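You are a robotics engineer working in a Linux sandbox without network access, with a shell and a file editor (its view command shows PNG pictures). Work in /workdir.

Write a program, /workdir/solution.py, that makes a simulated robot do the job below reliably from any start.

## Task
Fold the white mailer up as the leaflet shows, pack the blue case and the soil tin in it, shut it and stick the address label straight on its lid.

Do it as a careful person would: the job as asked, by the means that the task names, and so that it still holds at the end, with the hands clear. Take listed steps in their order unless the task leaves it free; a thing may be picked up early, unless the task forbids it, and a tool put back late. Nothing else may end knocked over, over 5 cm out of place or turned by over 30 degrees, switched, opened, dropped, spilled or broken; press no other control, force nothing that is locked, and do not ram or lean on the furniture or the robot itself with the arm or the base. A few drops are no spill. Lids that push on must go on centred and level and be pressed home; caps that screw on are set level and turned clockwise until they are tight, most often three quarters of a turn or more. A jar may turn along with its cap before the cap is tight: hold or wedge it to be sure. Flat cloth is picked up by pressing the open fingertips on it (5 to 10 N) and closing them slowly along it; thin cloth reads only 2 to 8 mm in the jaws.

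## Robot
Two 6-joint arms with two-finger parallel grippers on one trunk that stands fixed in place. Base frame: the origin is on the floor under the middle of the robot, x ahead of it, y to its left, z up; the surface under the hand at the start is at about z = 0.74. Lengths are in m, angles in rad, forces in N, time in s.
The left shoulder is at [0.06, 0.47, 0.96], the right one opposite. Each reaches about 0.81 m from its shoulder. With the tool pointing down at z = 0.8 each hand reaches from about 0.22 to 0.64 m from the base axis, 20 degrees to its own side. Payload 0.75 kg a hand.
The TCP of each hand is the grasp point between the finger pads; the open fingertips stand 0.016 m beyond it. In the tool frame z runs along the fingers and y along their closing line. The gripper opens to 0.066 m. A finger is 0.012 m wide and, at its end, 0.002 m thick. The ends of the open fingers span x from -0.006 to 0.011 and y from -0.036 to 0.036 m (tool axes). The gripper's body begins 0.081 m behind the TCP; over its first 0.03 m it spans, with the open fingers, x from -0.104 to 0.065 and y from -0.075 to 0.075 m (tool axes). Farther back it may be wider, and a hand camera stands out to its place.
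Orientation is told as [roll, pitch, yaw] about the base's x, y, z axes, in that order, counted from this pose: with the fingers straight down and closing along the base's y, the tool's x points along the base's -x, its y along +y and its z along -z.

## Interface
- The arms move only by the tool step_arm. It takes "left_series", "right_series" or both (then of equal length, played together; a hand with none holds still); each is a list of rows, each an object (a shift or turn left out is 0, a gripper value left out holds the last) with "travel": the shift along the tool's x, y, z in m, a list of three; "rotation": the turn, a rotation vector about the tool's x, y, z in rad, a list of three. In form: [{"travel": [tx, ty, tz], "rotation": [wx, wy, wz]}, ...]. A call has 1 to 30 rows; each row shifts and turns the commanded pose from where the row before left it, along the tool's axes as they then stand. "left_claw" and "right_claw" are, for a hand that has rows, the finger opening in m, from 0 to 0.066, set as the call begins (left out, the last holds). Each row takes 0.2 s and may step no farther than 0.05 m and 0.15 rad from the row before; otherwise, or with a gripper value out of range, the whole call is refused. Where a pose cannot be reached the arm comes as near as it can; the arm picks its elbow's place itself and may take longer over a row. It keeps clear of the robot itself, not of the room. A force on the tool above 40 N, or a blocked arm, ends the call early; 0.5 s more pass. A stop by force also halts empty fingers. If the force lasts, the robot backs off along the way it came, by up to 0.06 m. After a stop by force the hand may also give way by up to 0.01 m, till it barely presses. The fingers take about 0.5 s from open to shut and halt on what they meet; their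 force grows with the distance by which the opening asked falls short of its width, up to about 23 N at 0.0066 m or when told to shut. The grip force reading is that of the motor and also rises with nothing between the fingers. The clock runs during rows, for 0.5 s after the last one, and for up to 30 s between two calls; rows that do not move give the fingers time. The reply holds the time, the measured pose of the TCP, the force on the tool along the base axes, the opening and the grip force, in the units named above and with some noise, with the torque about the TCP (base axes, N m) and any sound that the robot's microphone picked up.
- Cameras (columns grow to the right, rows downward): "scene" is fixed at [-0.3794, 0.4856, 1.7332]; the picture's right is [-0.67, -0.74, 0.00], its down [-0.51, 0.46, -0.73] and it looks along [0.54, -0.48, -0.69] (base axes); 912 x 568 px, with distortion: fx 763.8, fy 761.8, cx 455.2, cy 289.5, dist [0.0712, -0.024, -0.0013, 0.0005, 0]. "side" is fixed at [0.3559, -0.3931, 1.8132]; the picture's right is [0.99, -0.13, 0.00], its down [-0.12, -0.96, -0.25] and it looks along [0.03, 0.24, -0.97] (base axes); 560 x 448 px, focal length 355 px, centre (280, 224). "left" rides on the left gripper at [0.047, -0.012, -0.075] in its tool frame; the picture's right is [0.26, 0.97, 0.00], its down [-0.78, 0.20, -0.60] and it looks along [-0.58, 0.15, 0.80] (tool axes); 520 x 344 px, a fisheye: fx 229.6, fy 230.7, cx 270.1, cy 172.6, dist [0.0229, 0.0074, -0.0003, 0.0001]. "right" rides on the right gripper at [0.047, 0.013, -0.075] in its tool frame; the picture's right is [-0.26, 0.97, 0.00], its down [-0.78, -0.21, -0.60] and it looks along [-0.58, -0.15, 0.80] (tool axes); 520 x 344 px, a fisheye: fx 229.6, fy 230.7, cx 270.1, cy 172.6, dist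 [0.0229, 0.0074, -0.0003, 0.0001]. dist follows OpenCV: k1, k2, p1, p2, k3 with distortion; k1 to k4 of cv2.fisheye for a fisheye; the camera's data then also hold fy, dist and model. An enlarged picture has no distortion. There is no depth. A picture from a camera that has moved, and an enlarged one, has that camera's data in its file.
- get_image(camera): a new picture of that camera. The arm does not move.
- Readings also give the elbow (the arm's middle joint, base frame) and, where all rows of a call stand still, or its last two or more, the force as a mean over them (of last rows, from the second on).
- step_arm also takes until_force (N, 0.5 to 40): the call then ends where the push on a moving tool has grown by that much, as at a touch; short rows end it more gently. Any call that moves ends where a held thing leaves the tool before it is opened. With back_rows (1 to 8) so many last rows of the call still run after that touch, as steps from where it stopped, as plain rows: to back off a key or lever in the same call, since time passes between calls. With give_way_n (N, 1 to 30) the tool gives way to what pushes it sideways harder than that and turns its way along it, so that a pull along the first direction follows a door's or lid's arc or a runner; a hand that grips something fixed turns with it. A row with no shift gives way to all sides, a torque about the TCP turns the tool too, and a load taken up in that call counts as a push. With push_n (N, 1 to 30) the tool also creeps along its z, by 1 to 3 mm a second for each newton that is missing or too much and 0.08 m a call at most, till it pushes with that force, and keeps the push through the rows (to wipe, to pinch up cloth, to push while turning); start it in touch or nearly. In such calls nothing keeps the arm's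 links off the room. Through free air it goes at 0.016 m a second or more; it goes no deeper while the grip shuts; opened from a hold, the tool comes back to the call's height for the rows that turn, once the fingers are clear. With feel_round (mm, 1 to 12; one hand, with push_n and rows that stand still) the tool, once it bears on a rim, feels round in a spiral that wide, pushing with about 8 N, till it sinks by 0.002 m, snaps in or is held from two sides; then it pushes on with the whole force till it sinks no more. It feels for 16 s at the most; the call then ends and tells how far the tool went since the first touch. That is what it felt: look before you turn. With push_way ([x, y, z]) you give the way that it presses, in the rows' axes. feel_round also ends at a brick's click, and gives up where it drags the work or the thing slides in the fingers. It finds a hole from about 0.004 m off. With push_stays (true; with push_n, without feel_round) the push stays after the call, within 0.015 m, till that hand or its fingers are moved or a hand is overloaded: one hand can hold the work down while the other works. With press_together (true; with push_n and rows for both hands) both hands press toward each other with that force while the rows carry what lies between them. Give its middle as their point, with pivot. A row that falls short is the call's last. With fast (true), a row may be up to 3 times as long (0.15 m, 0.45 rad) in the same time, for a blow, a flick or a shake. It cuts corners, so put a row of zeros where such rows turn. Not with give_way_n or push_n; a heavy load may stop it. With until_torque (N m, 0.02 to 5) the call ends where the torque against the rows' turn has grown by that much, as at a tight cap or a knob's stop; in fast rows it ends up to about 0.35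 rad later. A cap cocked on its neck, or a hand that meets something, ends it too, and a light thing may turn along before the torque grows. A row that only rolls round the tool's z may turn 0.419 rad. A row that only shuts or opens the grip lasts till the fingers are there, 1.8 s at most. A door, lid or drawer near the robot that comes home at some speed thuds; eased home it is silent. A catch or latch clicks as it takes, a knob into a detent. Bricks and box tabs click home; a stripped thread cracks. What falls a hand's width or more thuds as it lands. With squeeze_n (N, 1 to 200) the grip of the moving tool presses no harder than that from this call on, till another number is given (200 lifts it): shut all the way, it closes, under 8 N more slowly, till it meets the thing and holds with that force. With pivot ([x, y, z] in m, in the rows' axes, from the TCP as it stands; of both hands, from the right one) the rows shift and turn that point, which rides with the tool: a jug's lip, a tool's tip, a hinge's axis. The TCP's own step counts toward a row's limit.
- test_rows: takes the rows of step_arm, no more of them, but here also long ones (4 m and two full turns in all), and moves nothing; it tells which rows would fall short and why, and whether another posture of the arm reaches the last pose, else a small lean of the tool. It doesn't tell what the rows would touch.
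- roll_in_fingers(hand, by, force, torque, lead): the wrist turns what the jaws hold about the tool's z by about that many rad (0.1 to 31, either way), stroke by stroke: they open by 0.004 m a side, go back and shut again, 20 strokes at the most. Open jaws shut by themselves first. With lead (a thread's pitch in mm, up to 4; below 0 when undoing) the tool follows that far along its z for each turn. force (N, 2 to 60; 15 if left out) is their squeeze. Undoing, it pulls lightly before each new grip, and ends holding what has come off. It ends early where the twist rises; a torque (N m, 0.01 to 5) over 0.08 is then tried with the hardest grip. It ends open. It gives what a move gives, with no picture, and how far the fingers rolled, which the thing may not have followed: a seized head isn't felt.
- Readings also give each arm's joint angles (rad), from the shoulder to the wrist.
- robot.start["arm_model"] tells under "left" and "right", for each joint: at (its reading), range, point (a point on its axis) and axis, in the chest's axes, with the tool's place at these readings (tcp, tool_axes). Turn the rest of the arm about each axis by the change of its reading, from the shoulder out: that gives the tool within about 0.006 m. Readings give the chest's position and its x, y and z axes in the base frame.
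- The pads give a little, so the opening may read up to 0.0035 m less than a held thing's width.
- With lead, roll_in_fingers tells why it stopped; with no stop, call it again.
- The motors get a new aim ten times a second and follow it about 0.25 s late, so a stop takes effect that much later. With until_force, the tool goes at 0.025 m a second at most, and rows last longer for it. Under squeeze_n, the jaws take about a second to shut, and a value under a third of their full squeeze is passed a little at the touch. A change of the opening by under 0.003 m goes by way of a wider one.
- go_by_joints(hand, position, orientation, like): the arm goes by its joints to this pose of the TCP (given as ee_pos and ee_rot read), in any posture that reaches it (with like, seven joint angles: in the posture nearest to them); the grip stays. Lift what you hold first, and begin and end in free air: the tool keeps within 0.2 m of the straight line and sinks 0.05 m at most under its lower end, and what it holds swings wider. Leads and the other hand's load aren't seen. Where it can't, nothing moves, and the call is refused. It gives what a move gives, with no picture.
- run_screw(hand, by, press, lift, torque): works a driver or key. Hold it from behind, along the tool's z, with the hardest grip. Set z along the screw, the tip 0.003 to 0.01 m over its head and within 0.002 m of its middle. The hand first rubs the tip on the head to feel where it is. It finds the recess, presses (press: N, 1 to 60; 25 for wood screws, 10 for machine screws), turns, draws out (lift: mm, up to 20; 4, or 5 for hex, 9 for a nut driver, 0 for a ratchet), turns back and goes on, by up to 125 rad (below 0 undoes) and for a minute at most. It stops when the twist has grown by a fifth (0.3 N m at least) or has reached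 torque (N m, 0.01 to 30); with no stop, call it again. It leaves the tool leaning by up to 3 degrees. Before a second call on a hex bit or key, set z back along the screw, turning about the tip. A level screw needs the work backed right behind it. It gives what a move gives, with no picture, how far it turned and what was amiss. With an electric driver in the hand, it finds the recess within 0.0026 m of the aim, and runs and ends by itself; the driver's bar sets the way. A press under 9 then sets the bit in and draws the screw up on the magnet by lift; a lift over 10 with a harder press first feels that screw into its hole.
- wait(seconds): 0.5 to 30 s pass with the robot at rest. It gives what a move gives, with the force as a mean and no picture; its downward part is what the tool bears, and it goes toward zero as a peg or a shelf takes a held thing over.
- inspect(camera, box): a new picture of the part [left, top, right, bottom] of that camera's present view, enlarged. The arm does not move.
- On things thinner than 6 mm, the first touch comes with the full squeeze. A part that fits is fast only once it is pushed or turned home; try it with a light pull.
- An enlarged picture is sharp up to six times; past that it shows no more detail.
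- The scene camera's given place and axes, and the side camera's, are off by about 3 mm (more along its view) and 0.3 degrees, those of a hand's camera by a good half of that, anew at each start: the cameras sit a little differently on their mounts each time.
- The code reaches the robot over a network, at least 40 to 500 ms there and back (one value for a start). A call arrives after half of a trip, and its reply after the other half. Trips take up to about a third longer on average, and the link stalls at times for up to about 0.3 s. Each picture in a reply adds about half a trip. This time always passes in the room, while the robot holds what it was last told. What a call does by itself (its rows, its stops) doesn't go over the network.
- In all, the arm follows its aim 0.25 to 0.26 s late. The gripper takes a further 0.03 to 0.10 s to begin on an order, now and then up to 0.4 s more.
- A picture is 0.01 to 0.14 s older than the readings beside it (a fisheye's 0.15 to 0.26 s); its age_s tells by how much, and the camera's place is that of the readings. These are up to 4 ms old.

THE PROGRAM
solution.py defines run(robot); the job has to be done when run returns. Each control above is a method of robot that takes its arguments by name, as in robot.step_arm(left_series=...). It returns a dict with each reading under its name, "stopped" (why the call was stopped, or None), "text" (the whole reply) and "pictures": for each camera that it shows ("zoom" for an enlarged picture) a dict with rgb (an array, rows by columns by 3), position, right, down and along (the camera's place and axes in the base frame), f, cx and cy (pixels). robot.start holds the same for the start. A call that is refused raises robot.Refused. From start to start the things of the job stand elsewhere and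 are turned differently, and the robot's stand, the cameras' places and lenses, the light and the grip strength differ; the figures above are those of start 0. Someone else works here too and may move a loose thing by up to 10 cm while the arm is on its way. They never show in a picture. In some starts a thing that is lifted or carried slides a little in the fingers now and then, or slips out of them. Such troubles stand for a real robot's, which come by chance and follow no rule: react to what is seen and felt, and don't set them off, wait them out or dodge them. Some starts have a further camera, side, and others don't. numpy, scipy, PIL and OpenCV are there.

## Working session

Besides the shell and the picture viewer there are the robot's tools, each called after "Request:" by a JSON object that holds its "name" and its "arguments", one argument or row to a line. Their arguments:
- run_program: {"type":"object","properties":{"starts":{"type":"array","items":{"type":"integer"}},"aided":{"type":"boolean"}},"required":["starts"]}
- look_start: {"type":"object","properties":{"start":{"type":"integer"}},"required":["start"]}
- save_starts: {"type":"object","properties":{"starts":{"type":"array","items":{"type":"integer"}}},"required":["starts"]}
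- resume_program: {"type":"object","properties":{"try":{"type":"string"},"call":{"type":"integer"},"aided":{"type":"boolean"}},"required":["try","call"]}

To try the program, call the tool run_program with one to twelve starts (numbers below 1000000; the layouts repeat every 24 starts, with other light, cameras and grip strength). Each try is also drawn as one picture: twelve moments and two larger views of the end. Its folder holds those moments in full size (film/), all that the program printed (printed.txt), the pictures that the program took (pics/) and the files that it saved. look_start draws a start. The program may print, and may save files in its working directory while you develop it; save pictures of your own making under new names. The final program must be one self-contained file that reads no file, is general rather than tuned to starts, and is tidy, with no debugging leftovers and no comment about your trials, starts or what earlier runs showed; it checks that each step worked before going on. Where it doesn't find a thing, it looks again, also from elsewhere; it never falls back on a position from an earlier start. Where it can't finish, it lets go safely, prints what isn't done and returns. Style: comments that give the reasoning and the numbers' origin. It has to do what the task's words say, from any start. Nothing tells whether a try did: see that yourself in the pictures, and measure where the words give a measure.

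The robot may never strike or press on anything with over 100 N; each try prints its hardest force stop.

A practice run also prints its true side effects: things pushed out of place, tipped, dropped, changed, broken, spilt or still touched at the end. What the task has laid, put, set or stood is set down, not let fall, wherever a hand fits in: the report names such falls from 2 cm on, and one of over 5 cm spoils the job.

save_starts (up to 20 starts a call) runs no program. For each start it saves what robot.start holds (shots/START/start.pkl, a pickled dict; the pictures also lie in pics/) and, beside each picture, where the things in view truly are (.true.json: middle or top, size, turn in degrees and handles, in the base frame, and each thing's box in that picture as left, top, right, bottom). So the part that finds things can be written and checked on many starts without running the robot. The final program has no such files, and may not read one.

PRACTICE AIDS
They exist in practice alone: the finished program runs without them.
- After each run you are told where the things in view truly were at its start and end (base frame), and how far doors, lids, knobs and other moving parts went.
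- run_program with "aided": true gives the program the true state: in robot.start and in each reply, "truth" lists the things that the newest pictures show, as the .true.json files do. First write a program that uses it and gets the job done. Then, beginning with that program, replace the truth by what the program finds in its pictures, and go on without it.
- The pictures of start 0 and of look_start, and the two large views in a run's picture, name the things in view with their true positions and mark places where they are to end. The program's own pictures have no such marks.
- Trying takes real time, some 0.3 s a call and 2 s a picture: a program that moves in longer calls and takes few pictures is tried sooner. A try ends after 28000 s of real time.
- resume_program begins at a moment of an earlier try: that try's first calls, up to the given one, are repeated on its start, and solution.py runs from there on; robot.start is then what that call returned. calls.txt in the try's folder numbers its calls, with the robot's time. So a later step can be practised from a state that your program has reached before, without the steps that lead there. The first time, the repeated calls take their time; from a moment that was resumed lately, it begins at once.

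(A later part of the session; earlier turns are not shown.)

Request:
{"name": "run_program", "arguments": {
  "starts": [14,8,12,3],
  "aided": true
}}

```text
start 14: the program ran to its end; ended at 293 s after 195 calls; force stops 0; side effects: none; picture: runs/079_start14/film.png
truly, at the start (base frame, m): white mailer middle [0.324, 0.005, 0.741], turned -89.0 degrees; blue case middle [0.468, -0.297, 0.757], turned 19.0 degrees; white mailer inside top [0.328, 0.005, 0.743], turned -89.0 degrees; soil tin middle [0.494, -0.37, 0.757], turned 19.0 degrees; address label middle [0.312, 0.359, 0.815], turned -76.0 degrees; white mailer left outer wall middle [0.322, 0.127, 0.741], turned to -0.0 degrees (shut 90.0, open 0.0); white mailer left back ear middle [0.409, 0.122, 0.741], turned to 0.0 degrees (shut 90.0, open 0.0); white mailer back wall middle [0.412, 0.006, 0.741], turned to -0.0 degrees (shut 90.0, open 0.0); white mailer left wall top middle [0.322, 0.16, 0.741], turned to 0.0 degrees (shut 90.0, open 0.0); white mailer left front ear middle [0.235, 0.12, 0.741], turned to -0.0 degrees (shut 90.0, open 0.0); white mailer front wall middle [0.236, 0.003, 0.741], turned to 0.0 degrees (shut 90.0, open 0.0); white mailer left inner wall middle [0.321, 0.191, 0.741], turned to 0.0 degrees (shut 90.0, open 0.0); white mailer left lid wing middle [0.498, 0.111, 0.741], turned to 0.0 degrees (shut 90.0, open 0.0); white mailer lid middle [0.498, 0.007, 0.741], turned to -0.0 degrees (shut 90.0, open 0.0); white mailer right outer wall middle [0.325, -0.118, 0.741], turned to -0.0 degrees (shut 90.0, open 0.0); white mailer right back ear middle [0.412, -0.11, 0.741], turned to 0.0 degrees (shut 90.0, open 0.0)
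truly, at the end (base frame, m): white mailer middle [0.388, 0.0, 0.742], turned -90.0 degrees; blue case middle [0.468, -0.297, 0.757], turned 19.0 degrees; white mailer inside top [0.392, 0.0, 0.743], turned -90.0 degrees; soil tin middle [0.494, -0.37, 0.757], turned 19.0 degrees; address label middle [0.312, 0.359, 0.815], turned -76.0 degrees; label feeder middle [0.352, 0.368, 0.777], turned -76.0 degrees; outgoing samples board middle [0.484, -0.342, 0.744], turned 19.0 degrees; white mailer left inner wall middle [0.388, 0.186, 0.746], turned to 9.0 degrees (shut 90.0, open 0.0); white mailer right inner wall middle [0.388, -0.186, 0.746], turned to 8.7 degrees (shut 90.0, open 0.0); white mailer left wall top middle [0.388, 0.155, 0.742], turned to 0.4 degrees (shut 90.0, open 0.0); white mailer right wall top middle [0.388, -0.155, 0.742], turned to 0.5 degrees (shut 90.0, open 0.0); white mailer left outer wall middle [0.388, 0.122, 0.742], turned to 0.1 degrees (shut 90.0, open 0.0); white mailer left front ear middle [0.301, 0.116, 0.742], turned to 0.0 degrees (shut 90.0, open 0.0); white mailer right outer wall middle [0.388, -0.123, 0.742], turned to 0.1 degrees (shut 90.0, open 0.0); white mailer right front ear middle [0.301, -0.116, 0.742], turned to 0.0 degrees (shut 90.0, open 0.0); white mailer left back ear middle [0.475, 0.091, 0.768], turned to 86.2 degrees (shut 90.0, open 0.0)
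truly, parts that move: white mailer left outer wall turns from 90 (shut) to 0 (open) degrees: -0 at the start, -0.2 to 0.2 on the way, 0.1 at the end; white mailer left back ear turns from 90 (shut) to 0 (open) degrees: 0 at the start, 0 to 166.9 on the way, 86.2 at the end; white mailer back wall turns from 90 (shut) to 0 (open) degrees: -0 at the start, -0 to 0.1 on the way, -0 at the end; white mailer left wall top turns from 90 (shut) to 0 (open) degrees: 0 at the start, 0 to 6.5 on the way, 0.4 at the end; white mailer left front ear turns from 90 (shut) to 0 (open) degrees: -0 at the start, -0 to -0 on the way, 0 at the end; white mailer front wall turns from 90 (shut) to 0 (open) degrees: 0 at the start, 0 to 0.6 on the way, 0.6 at the end; white mailer left inner wall turns from 90 (shut) to 0 (open) degrees: 0 at the start, 0 to 30.9 on the way, 9 at the end; white mailer left lid wing turns from 90 (shut) to 0 (open) degrees: 0 at the start, 0 to 0.1 on the way, 0.1 at the end
Trying again to lift the front wall: the edge slipped from the fingertip.
== 178 t268 lift the front wall #2
Trying again to lift the front wall: the edge slipped from the fingertip.
== 195 t293 lift the front wall #3
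HALT at lift the front wall
END calls 195 t 293 pics 61 lBE=86 lI=9 rBE=87 rI=9

start 8: the program ran to its end; ended at 549 s after 365 calls; force stops 0; side effects: none; picture: runs/079_start8/film.png
truly, at the start (base frame, m): white mailer middle [0.387, -0.114, 0.741], turned -110.0 degrees; blue case middle [0.442, -0.445, 0.757], turned 85.0 degrees; white mailer inside top [0.39, -0.116, 0.743], turned -110.0 degrees; soil tin middle [0.52, -0.452, 0.757], turned 85.0 degrees; address label middle [0.35, 0.249, 0.815], turned -93.0 degrees; white mailer left front ear middle [0.344, 0.024, 0.741], turned to -0.0 degrees (shut 90.0, open 0.0); white mailer left outer wall middle [0.428, 0.001, 0.741], turned to -0.0 degrees (shut 90.0, open 0.0); white mailer right inner wall middle [0.323, -0.29, 0.741], turned to 0.0 degrees (shut 90.0, open 0.0); white mailer right wall top middle [0.334, -0.26, 0.741], turned to 0.0 degrees (shut 90.0, open 0.0); white mailer left wall top middle [0.439, 0.031, 0.741], turned to 0.0 degrees (shut 90.0, open 0.0); white mailer right outer wall middle [0.345, -0.23, 0.741], turned to -0.0 degrees (shut 90.0, open 0.0); white mailer front wall middle [0.304, -0.085, 0.741], turned to 0.0 degrees (shut 90.0, open 0.0); white mailer left inner wall middle [0.45, 0.061, 0.741], turned to 0.0 degrees (shut 90.0, open 0.0); white mailer right back ear middle [0.429, -0.253, 0.741], turned to 0.0 degrees (shut 90.0, open 0.0); white mailer right front ear middle [0.266, -0.194, 0.741], turned to -0.0 degrees (shut 90.0, open 0.0); white mailer left back ear middle [0.507, -0.035, 0.741], turned to 0.0 degrees (shut 90.0, open 0.0)
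truly, at the end (base frame, m): white mailer middle [0.305, -0.054, 0.742], turned -82.0 degrees; blue case middle [0.442, -0.445, 0.757], turned 85.0 degrees; white mailer inside top [0.309, -0.054, 0.743], turned -82.0 degrees; soil tin middle [0.52, -0.452, 0.757], turned 85.0 degrees; address label middle [0.35, 0.249, 0.815], turned -93.0 degrees; label feeder middle [0.391, 0.247, 0.777], turned -93.0 degrees; white mailer right inner wall middle [0.33, -0.239, 0.747], turned to 11.0 degrees (shut 90.0, open 0.0); white mailer right wall top middle [0.326, -0.208, 0.742], turned to 0.6 degrees (shut 90.0, open 0.0); white mailer right front ear middle [0.278, -0.151, 0.774], turned to 85.6 degrees (shut 90.0, open 0.0); white mailer right outer wall middle [0.321, -0.176, 0.742], turned to 0.0 degrees (shut 90.0, open 0.0); white mailer right back ear middle [0.379, -0.136, 0.779], turned to 87.8 degrees (shut 90.0, open 0.0); outgoing samples board middle [0.49, -0.449, 0.744], turned 85.0 degrees; white mailer right lid wing middle [0.465, -0.136, 0.817], turned to 0.1 degrees (shut 90.0, open 0.0); white mailer left inner wall middle [0.279, 0.13, 0.747], turned to 10.1 degrees (shut 90.0, open 0.0); white mailer left wall top middle [0.283, 0.099, 0.742], turned to 0.5 degrees (shut 90.0, open 0.0); white mailer left lid wing middle [0.437, 0.068, 0.817], turned to 0.3 degrees (shut 90.0, open 0.0)
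truly, parts that move: white mailer left front ear turns from 90 (shut) to 0 (open) degrees: -0 at the start, -8.2 to 150 on the way, 83.1 at the end; white mailer left outer wall turns from 90 (shut) to 0 (open) degrees: -0 at the start, -0.2 to 0.5 on the way, -0 at the end; white mailer right inner wall turns from 90 (shut) to 0 (open) degrees: 0 at the start, 0 to 34.4 on the way, 11 at the end; white mailer right wall top turns from 90 (shut) to 0 (open) degrees: 0 at the start, -0.2 to 2.5 on the way, 0.6 at the end; white mailer left wall top turns from 90 (shut) to 0 (open) degrees: 0 at the start, 0 to 7 on the way, 0.5 at the end; white mailer right outer wall turns from 90 (shut) to 0 (open) degrees: -0 at the start, -0.2 to 0.1 on the way, 0 at the end; white mailer front wall turns from 90 (shut) to 0 (open) degrees: 0 at the start, 0 to 138.7 on the way, 77 at the end; white mailer left inner wall turns from 90 (shut) to 0 (open) degrees: 0 at the start, 0 to 31.8 on the way, 10.1 at the end
   LOOK 401 -111 -109 err [ 7.7  0.5 -0.1] rBE=-0(14) agree 176/223 cpu 0.2 WRONG
   LOOK 402 -111 -109 err [9.1 0.7 0.1] agree 232/293 cpu 0.2 WRONG
   LOOK 317 -111 -96 err [ 9.  -1.   0.2] agree 233/269 cpu 0.2 WRONG
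   LOOK 305 -110 -91 err [ 9.1 -0.7  0.2] agree 215/252 cpu 0.3 WRONG
   LOOK 307 -114 -92 err [ 9.3 -0.8  0.1] agree 227/268 cpu 0.3 WRONG
   LOOK 366 -81 -68 err [ 8.   0.8 -0.2] FW=75(82) agree 151/157 cpu 0.2 WRONG
   LOOK 344 -41 -99 err [ 9.   0.5 -0.2] agree 242/289 cpu 0.3 WRONG
   LOOK 339 -33 -95 err [10.3  1.1 -0.8] BW=55(54) agree 115/146 cpu 0.3 WRONG
Trying again to roll one side wall: the mailer has moved.
   LOOK 314 -53 -82 err [-9.7 -1.   0.1] BW=-0(42?) rO=5(0) lO=8(0) agree 510/794 cpu 3.4 WRONG
== 339 t505 roll one side wall #2
   LOOK 324 -52 -82 FAILED err [ 8.3  1.2 -0.3] agree 191/1318 cpu 3.0 WRONG
Trying again to roll one side wall: left hand out of reach, approached as far as the arm can: row 1 (row 1: the arm would meet the robot's body; short by 0.014 m and 0.017 rad).
== 365 t549 roll one side wall #3
HALT at roll one side wall
END calls 365 t 549 pics 118 lFE=83 rI=11 FW=77 lI=10 rBE=88 rFE=86 lBE=86 BW=41

start 12: the program ran to its end; ended at 1059 s after 647 calls; force stops 0; side effects: none; picture: runs/079_start12/film.png
truly, at the start (base frame, m): white mailer middle [0.407, -0.028, 0.741], turned 160.0 degrees; blue case middle [0.292, -0.422, 0.757], turned 96.0 degrees; white mailer inside top [0.406, -0.032, 0.743], turned 160.0 degrees; soil tin middle [0.369, -0.414, 0.757], turned 96.0 degrees; address label middle [0.301, 0.312, 0.815], turned -89.0 degrees; outgoing samples board middle [0.339, -0.417, 0.744], turned 96.0 degrees; white mailer right wall top middle [0.261, 0.024, 0.741], turned to 0.0 degrees (shut 90.0, open 0.0); white mailer right outer wall middle [0.292, 0.013, 0.741], turned to -0.0 degrees (shut 90.0, open 0.0); white mailer tuck flap middle [0.321, -0.27, 0.741], turned to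 -0.0 degrees (shut 90.0, open 0.0); white mailer right inner wall middle [0.231, 0.034, 0.741], turned to 0.0 degrees (shut 90.0, open 0.0); white mailer right front ear middle [0.327, 0.092, 0.741], turned to -0.0 degrees (shut 90.0, open 0.0); white mailer left lid wing middle [0.445, -0.228, 0.741], turned to 0.0 degrees (shut 90.0, open 0.0); white mailer right back ear middle [0.269, -0.071, 0.741], turned to 0.0 degrees (shut 90.0, open 0.0); white mailer front wall middle [0.436, 0.054, 0.741], turned to 0.0 degrees (shut 90.0, open 0.0); white mailer lid middle [0.348, -0.193, 0.741], turned to -0.0 degrees (shut 90.0, open 0.0); white mailer back wall middle [0.377, -0.111, 0.741], turned to -0.0 degrees (shut 90.0, open 0.0)
truly, at the end (base frame, m): white mailer middle [0.358, 0.005, 0.741], turned -95.0 degrees; blue case middle [0.292, -0.422, 0.757], turned 96.0 degrees; white mailer inside top [0.362, 0.005, 0.743], turned -95.0 degrees; soil tin middle [0.369, -0.414, 0.757], turned 96.0 degrees; address label middle [0.301, 0.312, 0.815], turned -89.0 degrees; white mailer right wall top middle [0.346, -0.125, 0.789], turned to 32.3 degrees (shut 90.0, open 0.0); white mailer right inner wall middle [0.348, -0.1, 0.805], turned to 72.0 degrees (shut 90.0, open 0.0); label feeder middle [0.341, 0.313, 0.777], turned -89.0 degrees; white mailer left inner wall middle [0.375, 0.191, 0.748], turned to 9.4 degrees (shut 90.0, open 0.0); white mailer right outer wall middle [0.348, -0.106, 0.764], turned to 50.0 degrees (shut 90.0, open 0.0); white mailer left wall top middle [0.372, 0.159, 0.742], turned to 0.6 degrees (shut 90.0, open 0.0); white mailer right back ear middle [0.409, -0.092, 0.78], turned to 85.3 degrees (shut 90.0, open 0.0); white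 mailer right front ear middle [0.314, -0.083, 0.771], turned to 86.0 degrees (shut 90.0, open 0.0); white mailer left front ear middle [0.331, 0.1, 0.771], turned to 85.9 degrees (shut 90.0, open 0.0); white mailer right lid wing middle [0.488, -0.11, 0.825], turned to 0.2 degrees (shut 90.0, open 0.0); white mailer left back ear middle [0.425, 0.09, 0.78], turned to 88.6 degrees (shut 90.0, open 0.0)
truly, parts that move: white mailer right wall top turns from 90 (shut) to 0 (open) degrees: 0 at the start, 0 to 60.7 on the way, 32.3 at the end; white mailer right outer wall turns from 90 (shut) to 0 (open) degrees: -0 at the start, -0.2 to 90.5 on the way, 50 at the end; white mailer tuck flap turns from 90 (shut) to 0 (open) degrees: -0 at the start, -0 to 0.2 on the way, 0.2 at the end; white mailer right inner wall turns from 90 (shut) to 0 (open) degrees: 0 at the start, 0 to 133.3 on the way, 72 at the end; white mailer right front ear turns from 90 (shut) to 0 (open) degrees: -0 at the start, -14.2 to 150.2 on the way, 86 at the end; white mailer left lid wing turns from 90 (shut) to 0 (open) degrees: 0 at the start, 0 to 0.2 on the way, 0.2 at the end; white mailer right back ear turns from 90 (shut) to 0 (open) degrees: 0 at the start, 0 to 161.2 on the way, 85.3 at the end; white mailer front wall turns from 90 (shut) to 0 (open) degrees: 0 at the start, 0 to 141.6 on the way, 84.7 at the end
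Trying again to lift the right back ear: the left hand cannot reach.
== 170 t254 lift the right back ear #2
== 436 t688 fold the front wall #2
Trying again to roll one side wall: left hand out of reach, approached as far as the arm can: row 4 (row 4: the arm would meet the robot's body; short by 0.004 m and 0.017 rad).
== 568 t924 roll one side wall #2
   LOOK 362 3 -94 err [ 4.4 -2.   1.7] BW=99(46?) rO=66(50) lO=1(1?) agree 182/374 cpu 3.2 WRONG
== 647 t1056 roll one side wall #3
HALT at roll one side wall
END calls 647 t 1056 pics 210 rR=32 rO=50 rI=72 rFE=86 rBE=85 FW=85 BW=46 lBE=89 lI=9 lFE=86

start 3: the program ran to its end; ended at 282 s after 183 calls; force stops 0; side effects: none; picture: runs/079_start3/film.png
truly, at the start (base frame, m): white mailer middle [0.341, -0.035, 0.741], turned -88.0 degrees; blue case middle [0.56, -0.356, 0.757], turned 145.0 degrees; white mailer inside top [0.345, -0.035, 0.743], turned -88.0 degrees; soil tin middle [0.605, -0.292, 0.757], turned 145.0 degrees; address label middle [0.365, 0.363, 0.815], turned -86.0 degrees; white mailer left outer wall middle [0.337, 0.087, 0.741], turned to -0.0 degrees (shut 90.0, open 0.0); white mailer left wall top middle [0.336, 0.12, 0.741], turned to 0.0 degrees (shut 90.0, open 0.0); white mailer left inner wall middle [0.335, 0.152, 0.741], turned to 0.0 degrees (shut 90.0, open 0.0); white mailer left back ear middle [0.424, 0.083, 0.741], turned to 0.0 degrees (shut 90.0, open 0.0); white mailer left front ear middle [0.251, 0.078, 0.741], turned to -0.0 degrees (shut 90.0, open 0.0); white mailer back wall middle [0.429, -0.033, 0.741], turned to -0.0 degrees (shut 90.0, open 0.0); white mailer front wall middle [0.253, -0.038, 0.741], turned to -0.0 degrees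 (shut 90.0, open 0.0); white mailer left lid wing middle [0.513, 0.073, 0.741], turned to 0.0 degrees (shut 90.0, open 0.0); white mailer lid middle [0.515, -0.03, 0.741], turned to -0.0 degrees (shut 90.0, open 0.0); white mailer right outer wall middle [0.344, -0.158, 0.741], turned to -0.0 degrees (shut 90.0, open 0.0); white mailer right back ear middle [0.431, -0.149, 0.741], turned to 0.0 degrees (shut 90.0, open 0.0)
truly, at the end (base frame, m): white mailer middle [0.377, 0.008, 0.742], turned -82.0 degrees; blue case middle [0.56, -0.356, 0.757], turned 145.0 degrees; white mailer inside top [0.381, 0.009, 0.743], turned -82.0 degrees; soil tin middle [0.605, -0.292, 0.757], turned 145.0 degrees; address label middle [0.365, 0.363, 0.815], turned -86.0 degrees; label feeder middle [0.405, 0.365, 0.777], turned -86.0 degrees; white mailer left inner wall middle [0.351, 0.193, 0.747], turned to 9.4 degrees (shut 90.0, open 0.0); white mailer right inner wall middle [0.403, -0.176, 0.746], turned to 8.2 degrees (shut 90.0, open 0.0); white mailer left wall top middle [0.356, 0.162, 0.742], turned to 0.2 degrees (shut 90.0, open 0.0); white mailer right wall top middle [0.398, -0.145, 0.742], turned to 0.5 degrees (shut 90.0, open 0.0); white mailer left outer wall middle [0.36, 0.13, 0.742], turned to 0.5 degrees (shut 90.0, open 0.0); white mailer right front ear middle [0.307, -0.119, 0.742], turned to 0.1 degrees (shut 90.0, open 0.0); white mailer left back ear middle [0.45, 0.111, 0.768], turned to 86.1 degrees (shut 90.0, open 0.0); white mailer left front ear middle [0.275, 0.111, 0.742], turned to 0.2 degrees (shut 90.0, open 0.0); white mailer right outer wall middle [0.394, -0.113, 0.742], turned to 0.0 degrees (shut 90.0, open 0.0); outgoing samples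 board middle [0.587, -0.317, 0.744], turned 145.0 degrees
truly, parts that move: white mailer left outer wall turns from 90 (shut) to 0 (open) degrees: -0 at the start, -0.2 to 0.5 on the way, 0.5 at the end; white mailer left wall top turns from 90 (shut) to 0 (open) degrees: 0 at the start, 0 to 6.9 on the way, 0.2 at the end; white mailer left inner wall turns from 90 (shut) to 0 (open) degrees: 0 at the start, 0 to 30.7 on the way, 9.4 at the end; white mailer left back ear turns from 90 (shut) to 0 (open) degrees: 0 at the start, 0 to 165.9 on the way, 86.1 at the end; white mailer left front ear turns from 90 (shut) to 0 (open) degrees: -0 at the start, -0 to 0.2 on the way, 0.2 at the end; white mailer back wall turns from 90 (shut) to 0 (open) degrees: -0 at the start, -0.1 to 0.1 on the way, -0 at the end; white mailer front wall turns from 90 (shut) to 0 (open) degrees: -0 at the start, -0 to 0.3 on the way, 0.1 at the end; white mailer left lid wing turns from 90 (shut) to 0 (open) degrees: 0 at the start, 0 to 0.1 on the way, 0.1 at the end
   LOOK 372 9 -81 err [-2.3  1.5  0.2] rBE=70(85) agree 153/170 cpu 0.2 WRONG
Trying again to lift the front wall: the edge slipped from the fingertip.
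== 168 t258 lift the front wall #2
Trying again to lift the front wall: the edge slipped from the fingertip.
== 183 t282 lift the front wall #3
HALT at lift the front wall
END calls 183 t 282 pics 55 lI=9 lBE=86 rBE=84 rI=8
```

```bash
cd /workdir; cat > dev/tr.sh <<'E'
#!/bin/bash
# tr.sh run from to : trace lines between two calls
f=$(ls -d /workdir/runs/$1*|head -1)/trace.txt
awk -v a=$2 -v b=$3 '{ if ($1 ~ /^[0-9]+$/) n=$1+0; if (n>=a && n<=b) print }' $f | grep -v "get_image\|inspect" | sed -E 's/[a-z_]+:[0-9]+>([a-z_]+:[0-9]+>[a-z_]+:[0-9]+ )/\1/; s/ \|\|$//' | cut -c1-${4:-190}
E
chmod +x dev/tr.sh; dev/tr.sh 079_start14 131 186; dev/tr.sh 079_start3 150 166;  dev/tr.sh 079_start3 172 178; grep -h "^==\|CAL" runs/079_start8/trace.txt runs/079_start12/trace.txt
```

```text
131 t204 withdraw:931>fly:888 |l -210 19 170 e 0 -1 0 F 1 3 0 g25.7
   LOOK 335 7 -89 err [-1.1  3.  -0.3] lBE=86(86) agree 243/255 cpu 0.2
== 132 t204 lift the front wall
133 t213 approach:972>fly:888 |r 133 1 65 e 1 1 0 F 3 -3 1 g20.0
134 t216 approach:972>fly:888 |l -132 -2 65 e 0 -2 0 F 0 0 1 g19.8
   LOOK 335 6 -89 err [-0.9  2.8 -0.2] agree 319/367 cpu 0.3
138 t218 approach:976>arrive:858 |r 132 0 64 e 0 0 -1 F -2 2 -1 g20.0 |l -132 0 64 e 0 0 0 F -2 -2 0 g19.8
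139 t219 slide:1708>press:1014 |r 133 -1 12 e 0 -1 -1 F 0 0 2 g20.0 |l -133 -3 12 e -1 -3 -1 F 1 1 1 g19.8
140 t221 slide:1708>press:1015 |r 136 -2 4 e 3 -2 0 F 5 -3 16 g20.0 |l -133 -2 4 e -1 -2 0 F -4 -6 13 g19.5
141 t223 make_room:1738>slide:1715 |r 140 53 5 e 0 0 0 F 1 -4 9 g20.5 |l -127 59 4 e -2 2 -1 F -2 -4 6 g20.3 || box 383 1 -89
142 t224 make_room:1738>slide:1718 |r 140 54 5 e 1 1 0 F 1 -7 9 g20.3 |l -127 59 4 e -5 5 -1 F -1 1 4 g20.0
143 t225 make_room:1738>slide:1719 |r 140 56 65 e 1 3 1 F -1 2 -2 g20.0 |l -127 60 64 e 0 0 0 F -1 0 -1 g19.8
   LOOK 383 3 -89 err [-1.1  3.1  0.1] agree 324/375 cpu 0.3
147 t228 approach:972>fly:888 |r 132 0 64 e 0 0 -1 F -2 3 -2 g20.0
148 t229 approach:972>fly:888 |l -133 0 63 e 0 0 -1 F 2 3 -1 g19.8
   LOOK 383 3 -89 err [-1.1  2.9  0.1] agree 313/361 cpu 0.3
152 t231 approach:976>arrive:858 |r 132 -1 65 e -1 -1 1 F -1 -1 -2 g20.0 |l -133 0 64 e 0 0 0 F 2 2 -1 g19.8
153 t232 approach:976>arrive:862 |r 132 -1 64 e 0 -1 -1 F -2 3 -2 g20.0
154 t233 slide:1708>press:1014 |r 133 -1 12 e 0 -1 0 F 0 -1 0 g20.0 |l -133 -2 12 e -1 -2 -1 F -1 1 2 g19.8
155 t234 slide:1708>press:1015 |r 135 -1 4 e 3 -1 0 F 5 -5 12 g20.0 |l -134 -3 4 e -2 -3 -1 F -7 -6 12 g19.8
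156 t236 make_room:1738>slide:1715 |r 135 4 5 e -1 -1 0 F 2 -6 10 g20.0 |l -131 12 4 e -2 3 -1 F -3 -6 7 g20.3 || box 390 0 -90
157 t238 make_room:1738>slide:1718 |r 135 4 5 e -1 -1 0 F -3 0 6 g20.0 |l -130 13 4 e -3 6 -1 F 1 2 2 g20.0
158 t239 make_room:1738>slide:1719 |r 136 7 64 e 1 3 -1 F -1 1 -2 g20.0 |l -129 12 63 e 2 -1 -1 F 0 0 -2 g19.8
   LOOK 389 3 -90 err [-1.3  3.   0.1] agree 310/360 cpu 0.3
162 t242 withdraw:931>fly:888 |r 209 0 170 e -1 1 0 F -2 2 -1 g20.0
163 t244 withdraw:931>fly:888 |l -211 4 171 e -1 0 1 F 2 3 0 g19.8
== 163 t244 slid to 389 3 -90 cpu 7
   way 0
164 t246 approach:972>fly:888 |l -41 -89 42 e 1 -1 0 F -2 -1 0 g65.8
   LOOK 389 2 -90 err [-1.9  2.8 -0.1] agree 248/264 cpu 0.2
167 t248 approach:976>arrive:858 |l -41 -87 41 e 1 1 -1 F -4 -2 1 g65.8
168 t249 prise:1056 |l -43 -90 4 e -1 -1 -1 F 0 0 1 g65.8
169 t251 prise:1057 |l -43 -89 2 e -1 -1 0 F -7 -4 20 g65.5
170 t253 prise:1058 |l -43 -87 2 e -1 -3 0 F -7 -7 20 g59.3
171 t254 prise:1059 |l -45 -75 14 e -3 4 -5 F 0 -2 7 g39.5 || box 388 0 -90
172 t256 prise:1061 |l -45 -80 20 e -3 -1 -3 F 5 4 -2 g47.3
173 t258 prise:1062 |l -41 -91 55 e 1 -3 -2 F 4 2 -1 g47.3
   SETBACK the edge slipped from the fingertip
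174 t259 back_off:1847>let_go:1233 |l -42 -92 55 e -1 -1 0 F 3 1 -2 g61.4
175 t260 back_off:1847>let_go:1234 |l -40 -93 110 e 1 0 0 F -1 -1 -2 g61.4
176 t264 back_off:1851>fly:888 |r 352 -60 192 e -1 0 2 F -2 2 0 g20.0
177 t268 back_off:1851>fly:888 |l -350 -59 192 e -2 -2 2 F 2 3 0 g61.4
   LOOK 388 3 -90 err [-0.5  3.2 -0.1] FW=-1(0) agree 260/269 cpu 0.2
== 178 t268 lift the front wall #2
   way 0
179 t272 approach:972>fly:888 |l -42 -88 42 e 0 0 0 F -3 -2 0 g66.0
   LOOK 387 3 -90 err [-1.5  3.  -0.1] agree 273/287 cpu 0.2
182 t273 approach:976>arrive:858 |l -41 -87 43 e 1 1 1 F 2 1 -1 g66.0
183 t274 approach:976>arrive:862 |l -43 -90 40 e -1 -2 -2 F 1 2 -1 g66.0
184 t275 approach:976>arrive:862 |l -40 -88 44 e 2 0 2 F -1 -1 -1 g66.0
185 t277 prise:1056 |l -43 -88 5 e -1 0 -1 F 1 0 1 g66.0
186 t278 prise:1057 |l -44 -88 2 e -2 0 0 F -9 -5 20 g65.5
150 t230 fold_over:1102>lift:1019 |r 72 21 77 e 0 1 -1 F 0 0 -2 g0.0
151 t232 withdraw:931>fly:888 |r 211 20 169 e 1 0 -1 F -1 3 0 g0.0
152 t234 withdraw:931>fly:888 |l -211 20 171 e -1 0 1 F 3 2 -1 g26.1
   LOOK 375 11 -82 err [-2.2  1.6  0.4] lBE=86(86) agree 153/198 cpu 0.2
== 153 t234 lift the front wall
   way 0
154 t239 approach:972>fly:888 |l -41 -87 43 e 1 1 1 F -3 -1 1 g65.9
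   LOOK 374 11 -82 err [-3.3  1.1  0.4] agree 155/207 cpu 0.2
157 t240 approach:976>arrive:858 |l -42 -88 41 e 0 0 0 F -4 -1 1 g65.9
158 t241 prise:1056 |l -43 -89 5 e -1 -1 0 F 0 0 1 g65.9
159 t242 prise:1057 |l -44 -89 1 e -2 -1 0 F -7 -3 19 g65.9
160 t244 prise:1058 |l -44 -89 1 e -2 -6 -1 F -9 -6 20 g65.8
161 t246 prise:1059 |l -44 -74 14 e -2 5 -6 F 0 -1 12 g40.2
162 t247 prise:1061 |l -43 -80 19 e -1 -1 -3 F 2 2 -2 g48.2
163 t250 prise:1062 |l -42 -92 56 e 0 -3 -1 F 4 1 -2 g48.2
   SETBACK the edge slipped from the fingertip
164 t251 back_off:1847>let_go:1233 |l -42 -92 56 e 0 0 -1 F 4 2 -2 g62.2
165 t252 back_off:1847>let_go:1234 |l -42 -94 110 e 0 0 -1 F 1 0 -2 g62.2
166 t254 back_off:1851>fly:888 |r 349 -98 192 e -1 -1 2 F 0 3 0 g0.0
172 t264 approach:976>arrive:858 |l -41 -88 42 e 1 0 0 F -1 -1 2 g65.9
173 t265 prise:1056 |l -44 -90 4 e -2 -1 -2 F -2 0 1 g65.9
174 t267 prise:1057 |l -45 -90 2 e -3 -2 0 F -10 -5 20 g65.4
175 t269 prise:1058 |l -45 -86 2 e -3 -3 0 F -8 -4 21 g58.6
176 t271 prise:1059 |l -45 -75 14 e -3 4 -5 F 0 -1 13 g42.2
177 t272 prise:1061 |l -44 -78 20 e -2 0 -2 F 4 2 -2 g50.2
178 t274 prise:1062 |l -41 -92 55 e 1 -4 -2 F 4 0 -1 g50.2
   SETBACK the edge slipped from the fingertip
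   CAL right [ 1.2  0.1 -0.4 -2.8 -2.7 -3.4] left [-0.3  0.2  0.   1.7 -2.4  0.6]
== 41 t68 lift the right back ear
== 55 t95 lift the right side wall
== 67 t110 lift the left back ear
== 100 t151 slid to 296 -109 -91 cpu 4
== 114 t173 lift the left side wall
== 146 t212 slid to 353 -79 -71 cpu 5
== 158 t229 fold the right back ear
== 178 t257 fold the left back ear
== 198 t284 lift the front wall
== 210 t302 fold the front wall
== 233 t350 fold the left front ear
== 264 t384 slid to 344 -42 -99 cpu 4
== 285 t416 fold the right front ear
== 305 t449 roll one side wall
== 339 t505 roll one side wall #2
== 365 t549 roll one side wall #3
   CAL right [ 1.   0.6 -0.6 -4.4  1.4  1. ] left [ 0.8  0.1 -0.2 -2.1  0.9  0.4]
== 41 t79 lift the right back ear
== 170 t254 lift the right back ear #2
== 183 t278 lift the right side wall
== 245 t365 slid to 387 47 -124 cpu 7
== 258 t385 lift the left back ear
== 275 t415 slid to 385 49 -122 cpu 5
== 288 t445 lift the left side wall
== 300 t464 fold the right back ear
== 320 t497 fold the left back ear
== 380 t579 slid to 368 -9 -104 cpu 7
== 402 t616 lift the front wall
== 415 t638 fold the front wall
== 436 t688 fold the front wall #2
== 457 t734 fold the left front ear
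== 477 t770 fold the right front ear
== 523 t833 slid to 337 -9 -92 cpu 5
== 542 t868 roll one side wall
== 568 t924 roll one side wall #2
== 585 t954 slid to 352 5 -97 cpu 3
== 647 t1056 roll one side wall #3
```

```bash
cd /workdir; grep -n "LOOK\|^==\|SETB\|slide:1715" runs/079_start12/trace.txt | sed -n 2,75p | cut -d: -f2- | sed 's/make_room:1738>//; s/agree.*//' | cut -c1-150; sed -n 1,60p dev/fold.py
```

```text
== 41 t79 lift the right back ear
   LOOK 405 -30 160 err [-1.7 -2.   0.2] 
52 t113 slide:1715 |r -120 137 3 e -5 5 -2 F 3 3 3 g20.3 |l 55 -71 5 e 2 0 0 F -4 0 5 g20.6 || box 399 -31 180
   LOOK 397 -33 180 err [-1.5 -3.  -0. ] 
   LOOK 397 -33 180 err [-1.3 -3.2 -0.1] 
70 t134 slide:1715 |r -86 165 2 e -3 5 -2 F 4 1 3 g20.3 |l 12 -87 5 e 3 0 0 F -5 2 2 g20.6 || box 403 -32 -173
   LOOK 401 -35 -173 err [-1.2 -2.7 -0.1] 
   LOOK 401 -35 -173 err [-1.4 -2.9 -0.1] 
88 t154 slide:1715 |r -49 169 3 e -1 3 -2 F 4 0 3 g20.6 |l 12 -92 5 e 2 -1 0 F -4 2 4 g20.6 || box 404 -31 -168
   LOOK 402 -34 -168 err [-1.8 -3.3  0.1] 
   LOOK 402 -34 -168 err [-1.8 -3.   0. ] 
104 t173 slide:1715 |r -33 175 3 e -1 4 -2 F 4 1 2 g20.6 |l 2 -93 5 e -2 -2 0 F -3 1 5 g20.3 || box 407 -29 -165
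   LOOK 406 -33 -165 err [-1.5 -2.9 -0.1] 
   LOOK 406 -33 -165 err [-1.5 -3.  -0.1] 
119 t190 slide:1715 |r -22 175 3 e -1 3 -2 F 4 1 2 g20.3 |l 1 -92 5 e -2 -2 0 F -2 2 2 g20.3 || box 410 -29 -163
   LOOK 409 -32 -163 err [-1.4 -3.2  0.1] 
   LOOK 409 -33 -163 err [-1.5 -3.2 -0. ] 
134 t208 slide:1715 |r -50 138 3 e 0 -1 -2 F 5 1 3 g20.3 |l 10 -120 5 e 0 -2 0 F -2 4 4 g20.3 || box 408 -6 -156
   LOOK 406 -9 -156 err [-1.5 -3.5 -0.1] 
   LOOK 406 -9 -156 err [-1.5 -3.5 -0.1] 
148 t224 slide:1715 |r -21 181 3 e -1 5 -2 F 6 0 3 g20.3 |l 3 -86 5 e -3 1 0 F -4 -3 9 g20.3 || box 412 -10 -153
   LOOK 408 -14 -152 err [-1.4 -3.5 -0. ] 
   LOOK 408 -14 -152 err [-1.4 -3.4 -0. ] 
   SETBACK the left hand cannot reach
   LOOK 410 -14 -152 err [-0.7 -2.5  0.2] rBE=0(0) 
== 170 t254 lift the right back ear #2
   LOOK 410 -13 -152 err [-0.9 -1.6  0.2] 
   LOOK 412 -12 -151 err [-0.3 -2.3 -0.1] rBE=14(15) 
== 183 t278 lift the right side wall
   LOOK 412 -13 -151 err [-1.3 -3.6 -0.2] 
194 t300 slide:1715 |r -17 141 3 e 0 -4 -2 F 3 3 6 g19.6 |l -14 -120 5 e -1 -1 0 F 1 3 5 g20.3 || box 413 17 -151
   LOOK 411 15 -151 err [-1.6 -3.6 -0.1] 
   LOOK 411 15 -151 err [-2.1 -3.2  0.1] 
208 t319 slide:1715 |r -57 130 3 e 2 -2 -2 F 7 2 4 g19.2 |l -125 -77 4 e -3 -2 -1 F -1 6 6 g19.9 || box 394 48 -135
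   LOOK 392 44 -135 err [-2.  -3.6 -0. ] 
   LOOK 393 46 -135 err [-1.2 -1.7  0. ] 
223 t338 slide:1715 |r 136 20 3 e 0 1 -2 F 3 -2 9 g19.6 |l 32 -100 5 e -2 -1 0 F -4 3 4 g19.6 || box 390 45 -129
   LOOK 388 42 -128 err [-1.  -2.1  0.1] 
   LOOK 388 42 -128 err [-1.  -1.9  0.1] 
238 t355 slide:1715 |r 133 3 3 e 2 -2 -2 F 6 -3 8 g19.6 |l 13 -101 5 e -4 0 0 F -4 3 6 g19.9 || box 388 49 -124
   LOOK 387 47 -124 err [-1.  -2.1 -0.1] 
== 245 t365 slid to 387 47 -124 cpu 7
   LOOK 388 48 -124 err [-0.5 -0.9 -0.1] 
   LOOK 389 49 -124 err [-0.9 -2.9 -0. ] rI=11(10) 
== 258 t385 lift the left back ear
   LOOK 389 50 -124 err [-1.3 -2.2 -0.1] 
268 t405 slide:1715 |r 142 -3 3 e 3 0 -2 F -2 -1 2 g19.6 |l 14 -99 5 e -2 -1 0 F -2 4 5 g19.9 || box 387 51 -122
   LOOK 385 49 -122 err [-1.1 -2.3 -0. ] 
== 275 t415 slid to 385 49 -122 cpu 5
   LOOK 384 49 -122 err [-1.8 -2.  -0.1] 
   LOOK 390 43 -122 err [-1.  -2.8 -0.2] lBE=13(13) 
== 288 t445 lift the left side wall
   LOOK 390 43 -122 err [-1.6 -2.4 -0.1] 
   LOOK 391 41 -122 err [-0.7 -3.   0.2] lI=8(9) 
== 300 t464 fold the right back ear
   LOOK 391 42 -122 err [-1.3 -2.2  0.1] 
   LOOK 394 42 -121 err [-1.3 -3.5 -0. ] rBE=84(85) 
== 320 t497 fold the left back ear
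   LOOK 394 43 -121 err [-1.2 -2.3 -0.1] 
330 t519 slide:1715 |r 171 4 3 e 2 1 -2 F -4 -1 4 g19.9 |l 41 -83 5 e 0 4 0 F -3 -2 8 g20.3 || box 388 13 -121
   LOOK 385 11 -121 err [-1.2 -2.1  0.2] 
   LOOK 385 11 -121 err [-1.2 -1.9  0.2] 
345 t536 slide:1715 |r 139 -4 3 e 2 2 -1 F -3 3 4 g19.9 |l 4 -96 5 e -5 0 0 F -1 4 4 g19.9 || box 386 12 -121
   LOOK 384 9 -120 err [-1.3 -1.9 -0.3] 
   LOOK 384 9 -120 err [-1.3 -2.  -0.2] 
359 t552 slide:1715 |r 149 13 3 e 3 -1 -2 F 2 -4 10 g19.9 |l 31 -93 5 e -5 4 1 F -7 -3 9 g19.6 || box 381 0 -115
   LOOK 379 -2 -115 err [-1.4 -2.4  0.1] 
   LOOK 379 -2 -115 err [-1.3 -2.   0. ] 
373 t570 slide:1715 |r 145 19 3 e 2 -1 -2 F 2 -3 9 g19.9 |l -117 -48 5 e -4 -1 0 F -2 5 4 g20.3 || box 369 -5 -104
   LOOK 368 -9 -104 err [-1.5 -2.3 -0.2] 
== 380 t579 slid to 368 -9 -104 cpu 7
   LOOK 368 -9 -104 err [-1.5 -1.9 -0.1] 
   LOOK 369 -12 -105 err [-1.6 -2.8 -0.2] lBE=84(89) 
== 402 t616 lift the front wall
from bot import *
SG={'right':1,'left':-1}; OTHER={'right':'left','left':'right'}
class Dry(Bot):
    """no robot: prints clearances of every move"""
    def __init__(s,x,y,yaw):
        class R: start=pickle.load(open('/workdir/shots/14/start.pkl','rb'))
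        Bot.__init__(s,R); s.frame(x,y,yaw); s.A={}; s.dry=True; s.acc=None
    def save(s,n): pass
    def reframe(s,*a): pass
    def check(s,Q,claw): pass
    def snap(s,*a,**k): pass
    def play(s,Q,claw={},learn=False,kw={}):
        if s.acc is None: s.acc=dict(hh=99,el=180,w5=180,w6=0,x=999,hit={})
        c=s.acc
        for h,g in claw.items(): s.arm[h].claw=s.arm[h].gap=g
        for i in range(len(next(iter(Q.values())))):
            C={}
            for h,a in s.arm.items():
                if h in Q: a.q=Q[h][i].copy(); a.goal=a.q.copy()
                p,R=s.tip(h,np.zeros(3)); C[h]=geo.cloud(p,R,a.claw)
                if h in Q and hasattr(s,'sweep'): s.sweep.append(C[h])
                if h in Q:
                    d=np.degrees(a.q); c['el']=min(c['el'],d[2]);c['w5']=min(c['w5'],abs(d[4]));c['w6']=max(c['w6'],abs(d[5]),abs(d[3]))
                    c['x']=min(c['x'],geo.cloud(*a.pose(),a.claw)[:,0].min())
                pn=geo.panels(s.A)
                for k,P in geo.parts(a.claw).items():
                    P=p+P@R.T
                    if k[0]=='f': P=P[((P-p)@R)[:,2]<4]
                    else: c['hit'][h[0]+' low']=min(c['hit'].get(h[0]+' low',999),P[:,2].min())
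                    if P[:,2].min()>240: continue
                    for n,x in pn.items():
                        if n in getattr(s,'skip',()): continue
                        d=geo.sdist(x,P).min()
                        if d<5: kk=f'{h[0]} {k}-{n}'; c['hit'][kk]=min(c['hit'].get(kk,9),d)
            c['hh']=min(c['hh'],cKDTree(C['left']).query(C['right'],distance_upper_bound=99)[0].min())
    def show(s,tag='',*a,**k):
        if s.acc: c=s.acc; print(tag,' '.join(f'{k}={v:.0f}' for k,v in c.items() if k!='hit'),'|',', '.join(f'{k} {v:.0f}' for k,v in c['hit'].items() if ('low' not in k or v<45) and not (k[2]=='f' and k[-2:] in ('FE','OW','WT','IW'))))
        s.acc=None
def corner(R,toward,gap):
    """lower corner of the fingertip that lies toward a direction"""
    p=tipof(R,toward,gap); p[0]=2.5-6*np.clip(R[2,0]/.1,-1,1); return p
def FLAP(n):
    s=1 if n[0]=='R' else -1
    if n=='FW': return np.array([-42,-59,1.5]),-Y,58.3
    if n=='TF': return np.array([48,231.5,1.5]),Y,53.
    x,y,L={'FE':(90,-82,56.3),'BE':(90,82,56.3),'IW':(158,0,58.),'LW':(82.5,183,50.)}[n[1:]]
    return np.array([s*x,y,1.5]),s*X,L
ZT={'right':3.7,'left':2.8}
def upright(out,big,tilt=0,twist=0,toward=None):
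    """closing line along out; tilt>0: body leans outward; twist: body leans along the hinge toward `toward`"""
    ax=np.cross(out,Z); w=np.cross(Z,toward)*np.radians(twist) if twist else np.zeros(3)
    return turn(-ax*np.radians(tilt))@turn(w)@tool(-Z,out,big)
def lift(b,h,n,*a):
    for dt in(0,-.7,.7,-1.4):
        if lift1(b,h,n,*a,dt=dt): return
        b.reframe()
    raise SystemExit
def lift1(b,h,n,big,toward,tw0=0,tw1=0,angle=36,dt=0):
    c,out,L=FLAP(n); gap=min(66,L+11); t0=np.degrees(2.8/(gap+2))+dt; H=[h]
    R0=upright(out,big,t0,tw0,toward); hi={h:corner(R0,-out,gap)}; p=c+out*(L-gap+3); p[2]=ZT[h]
```

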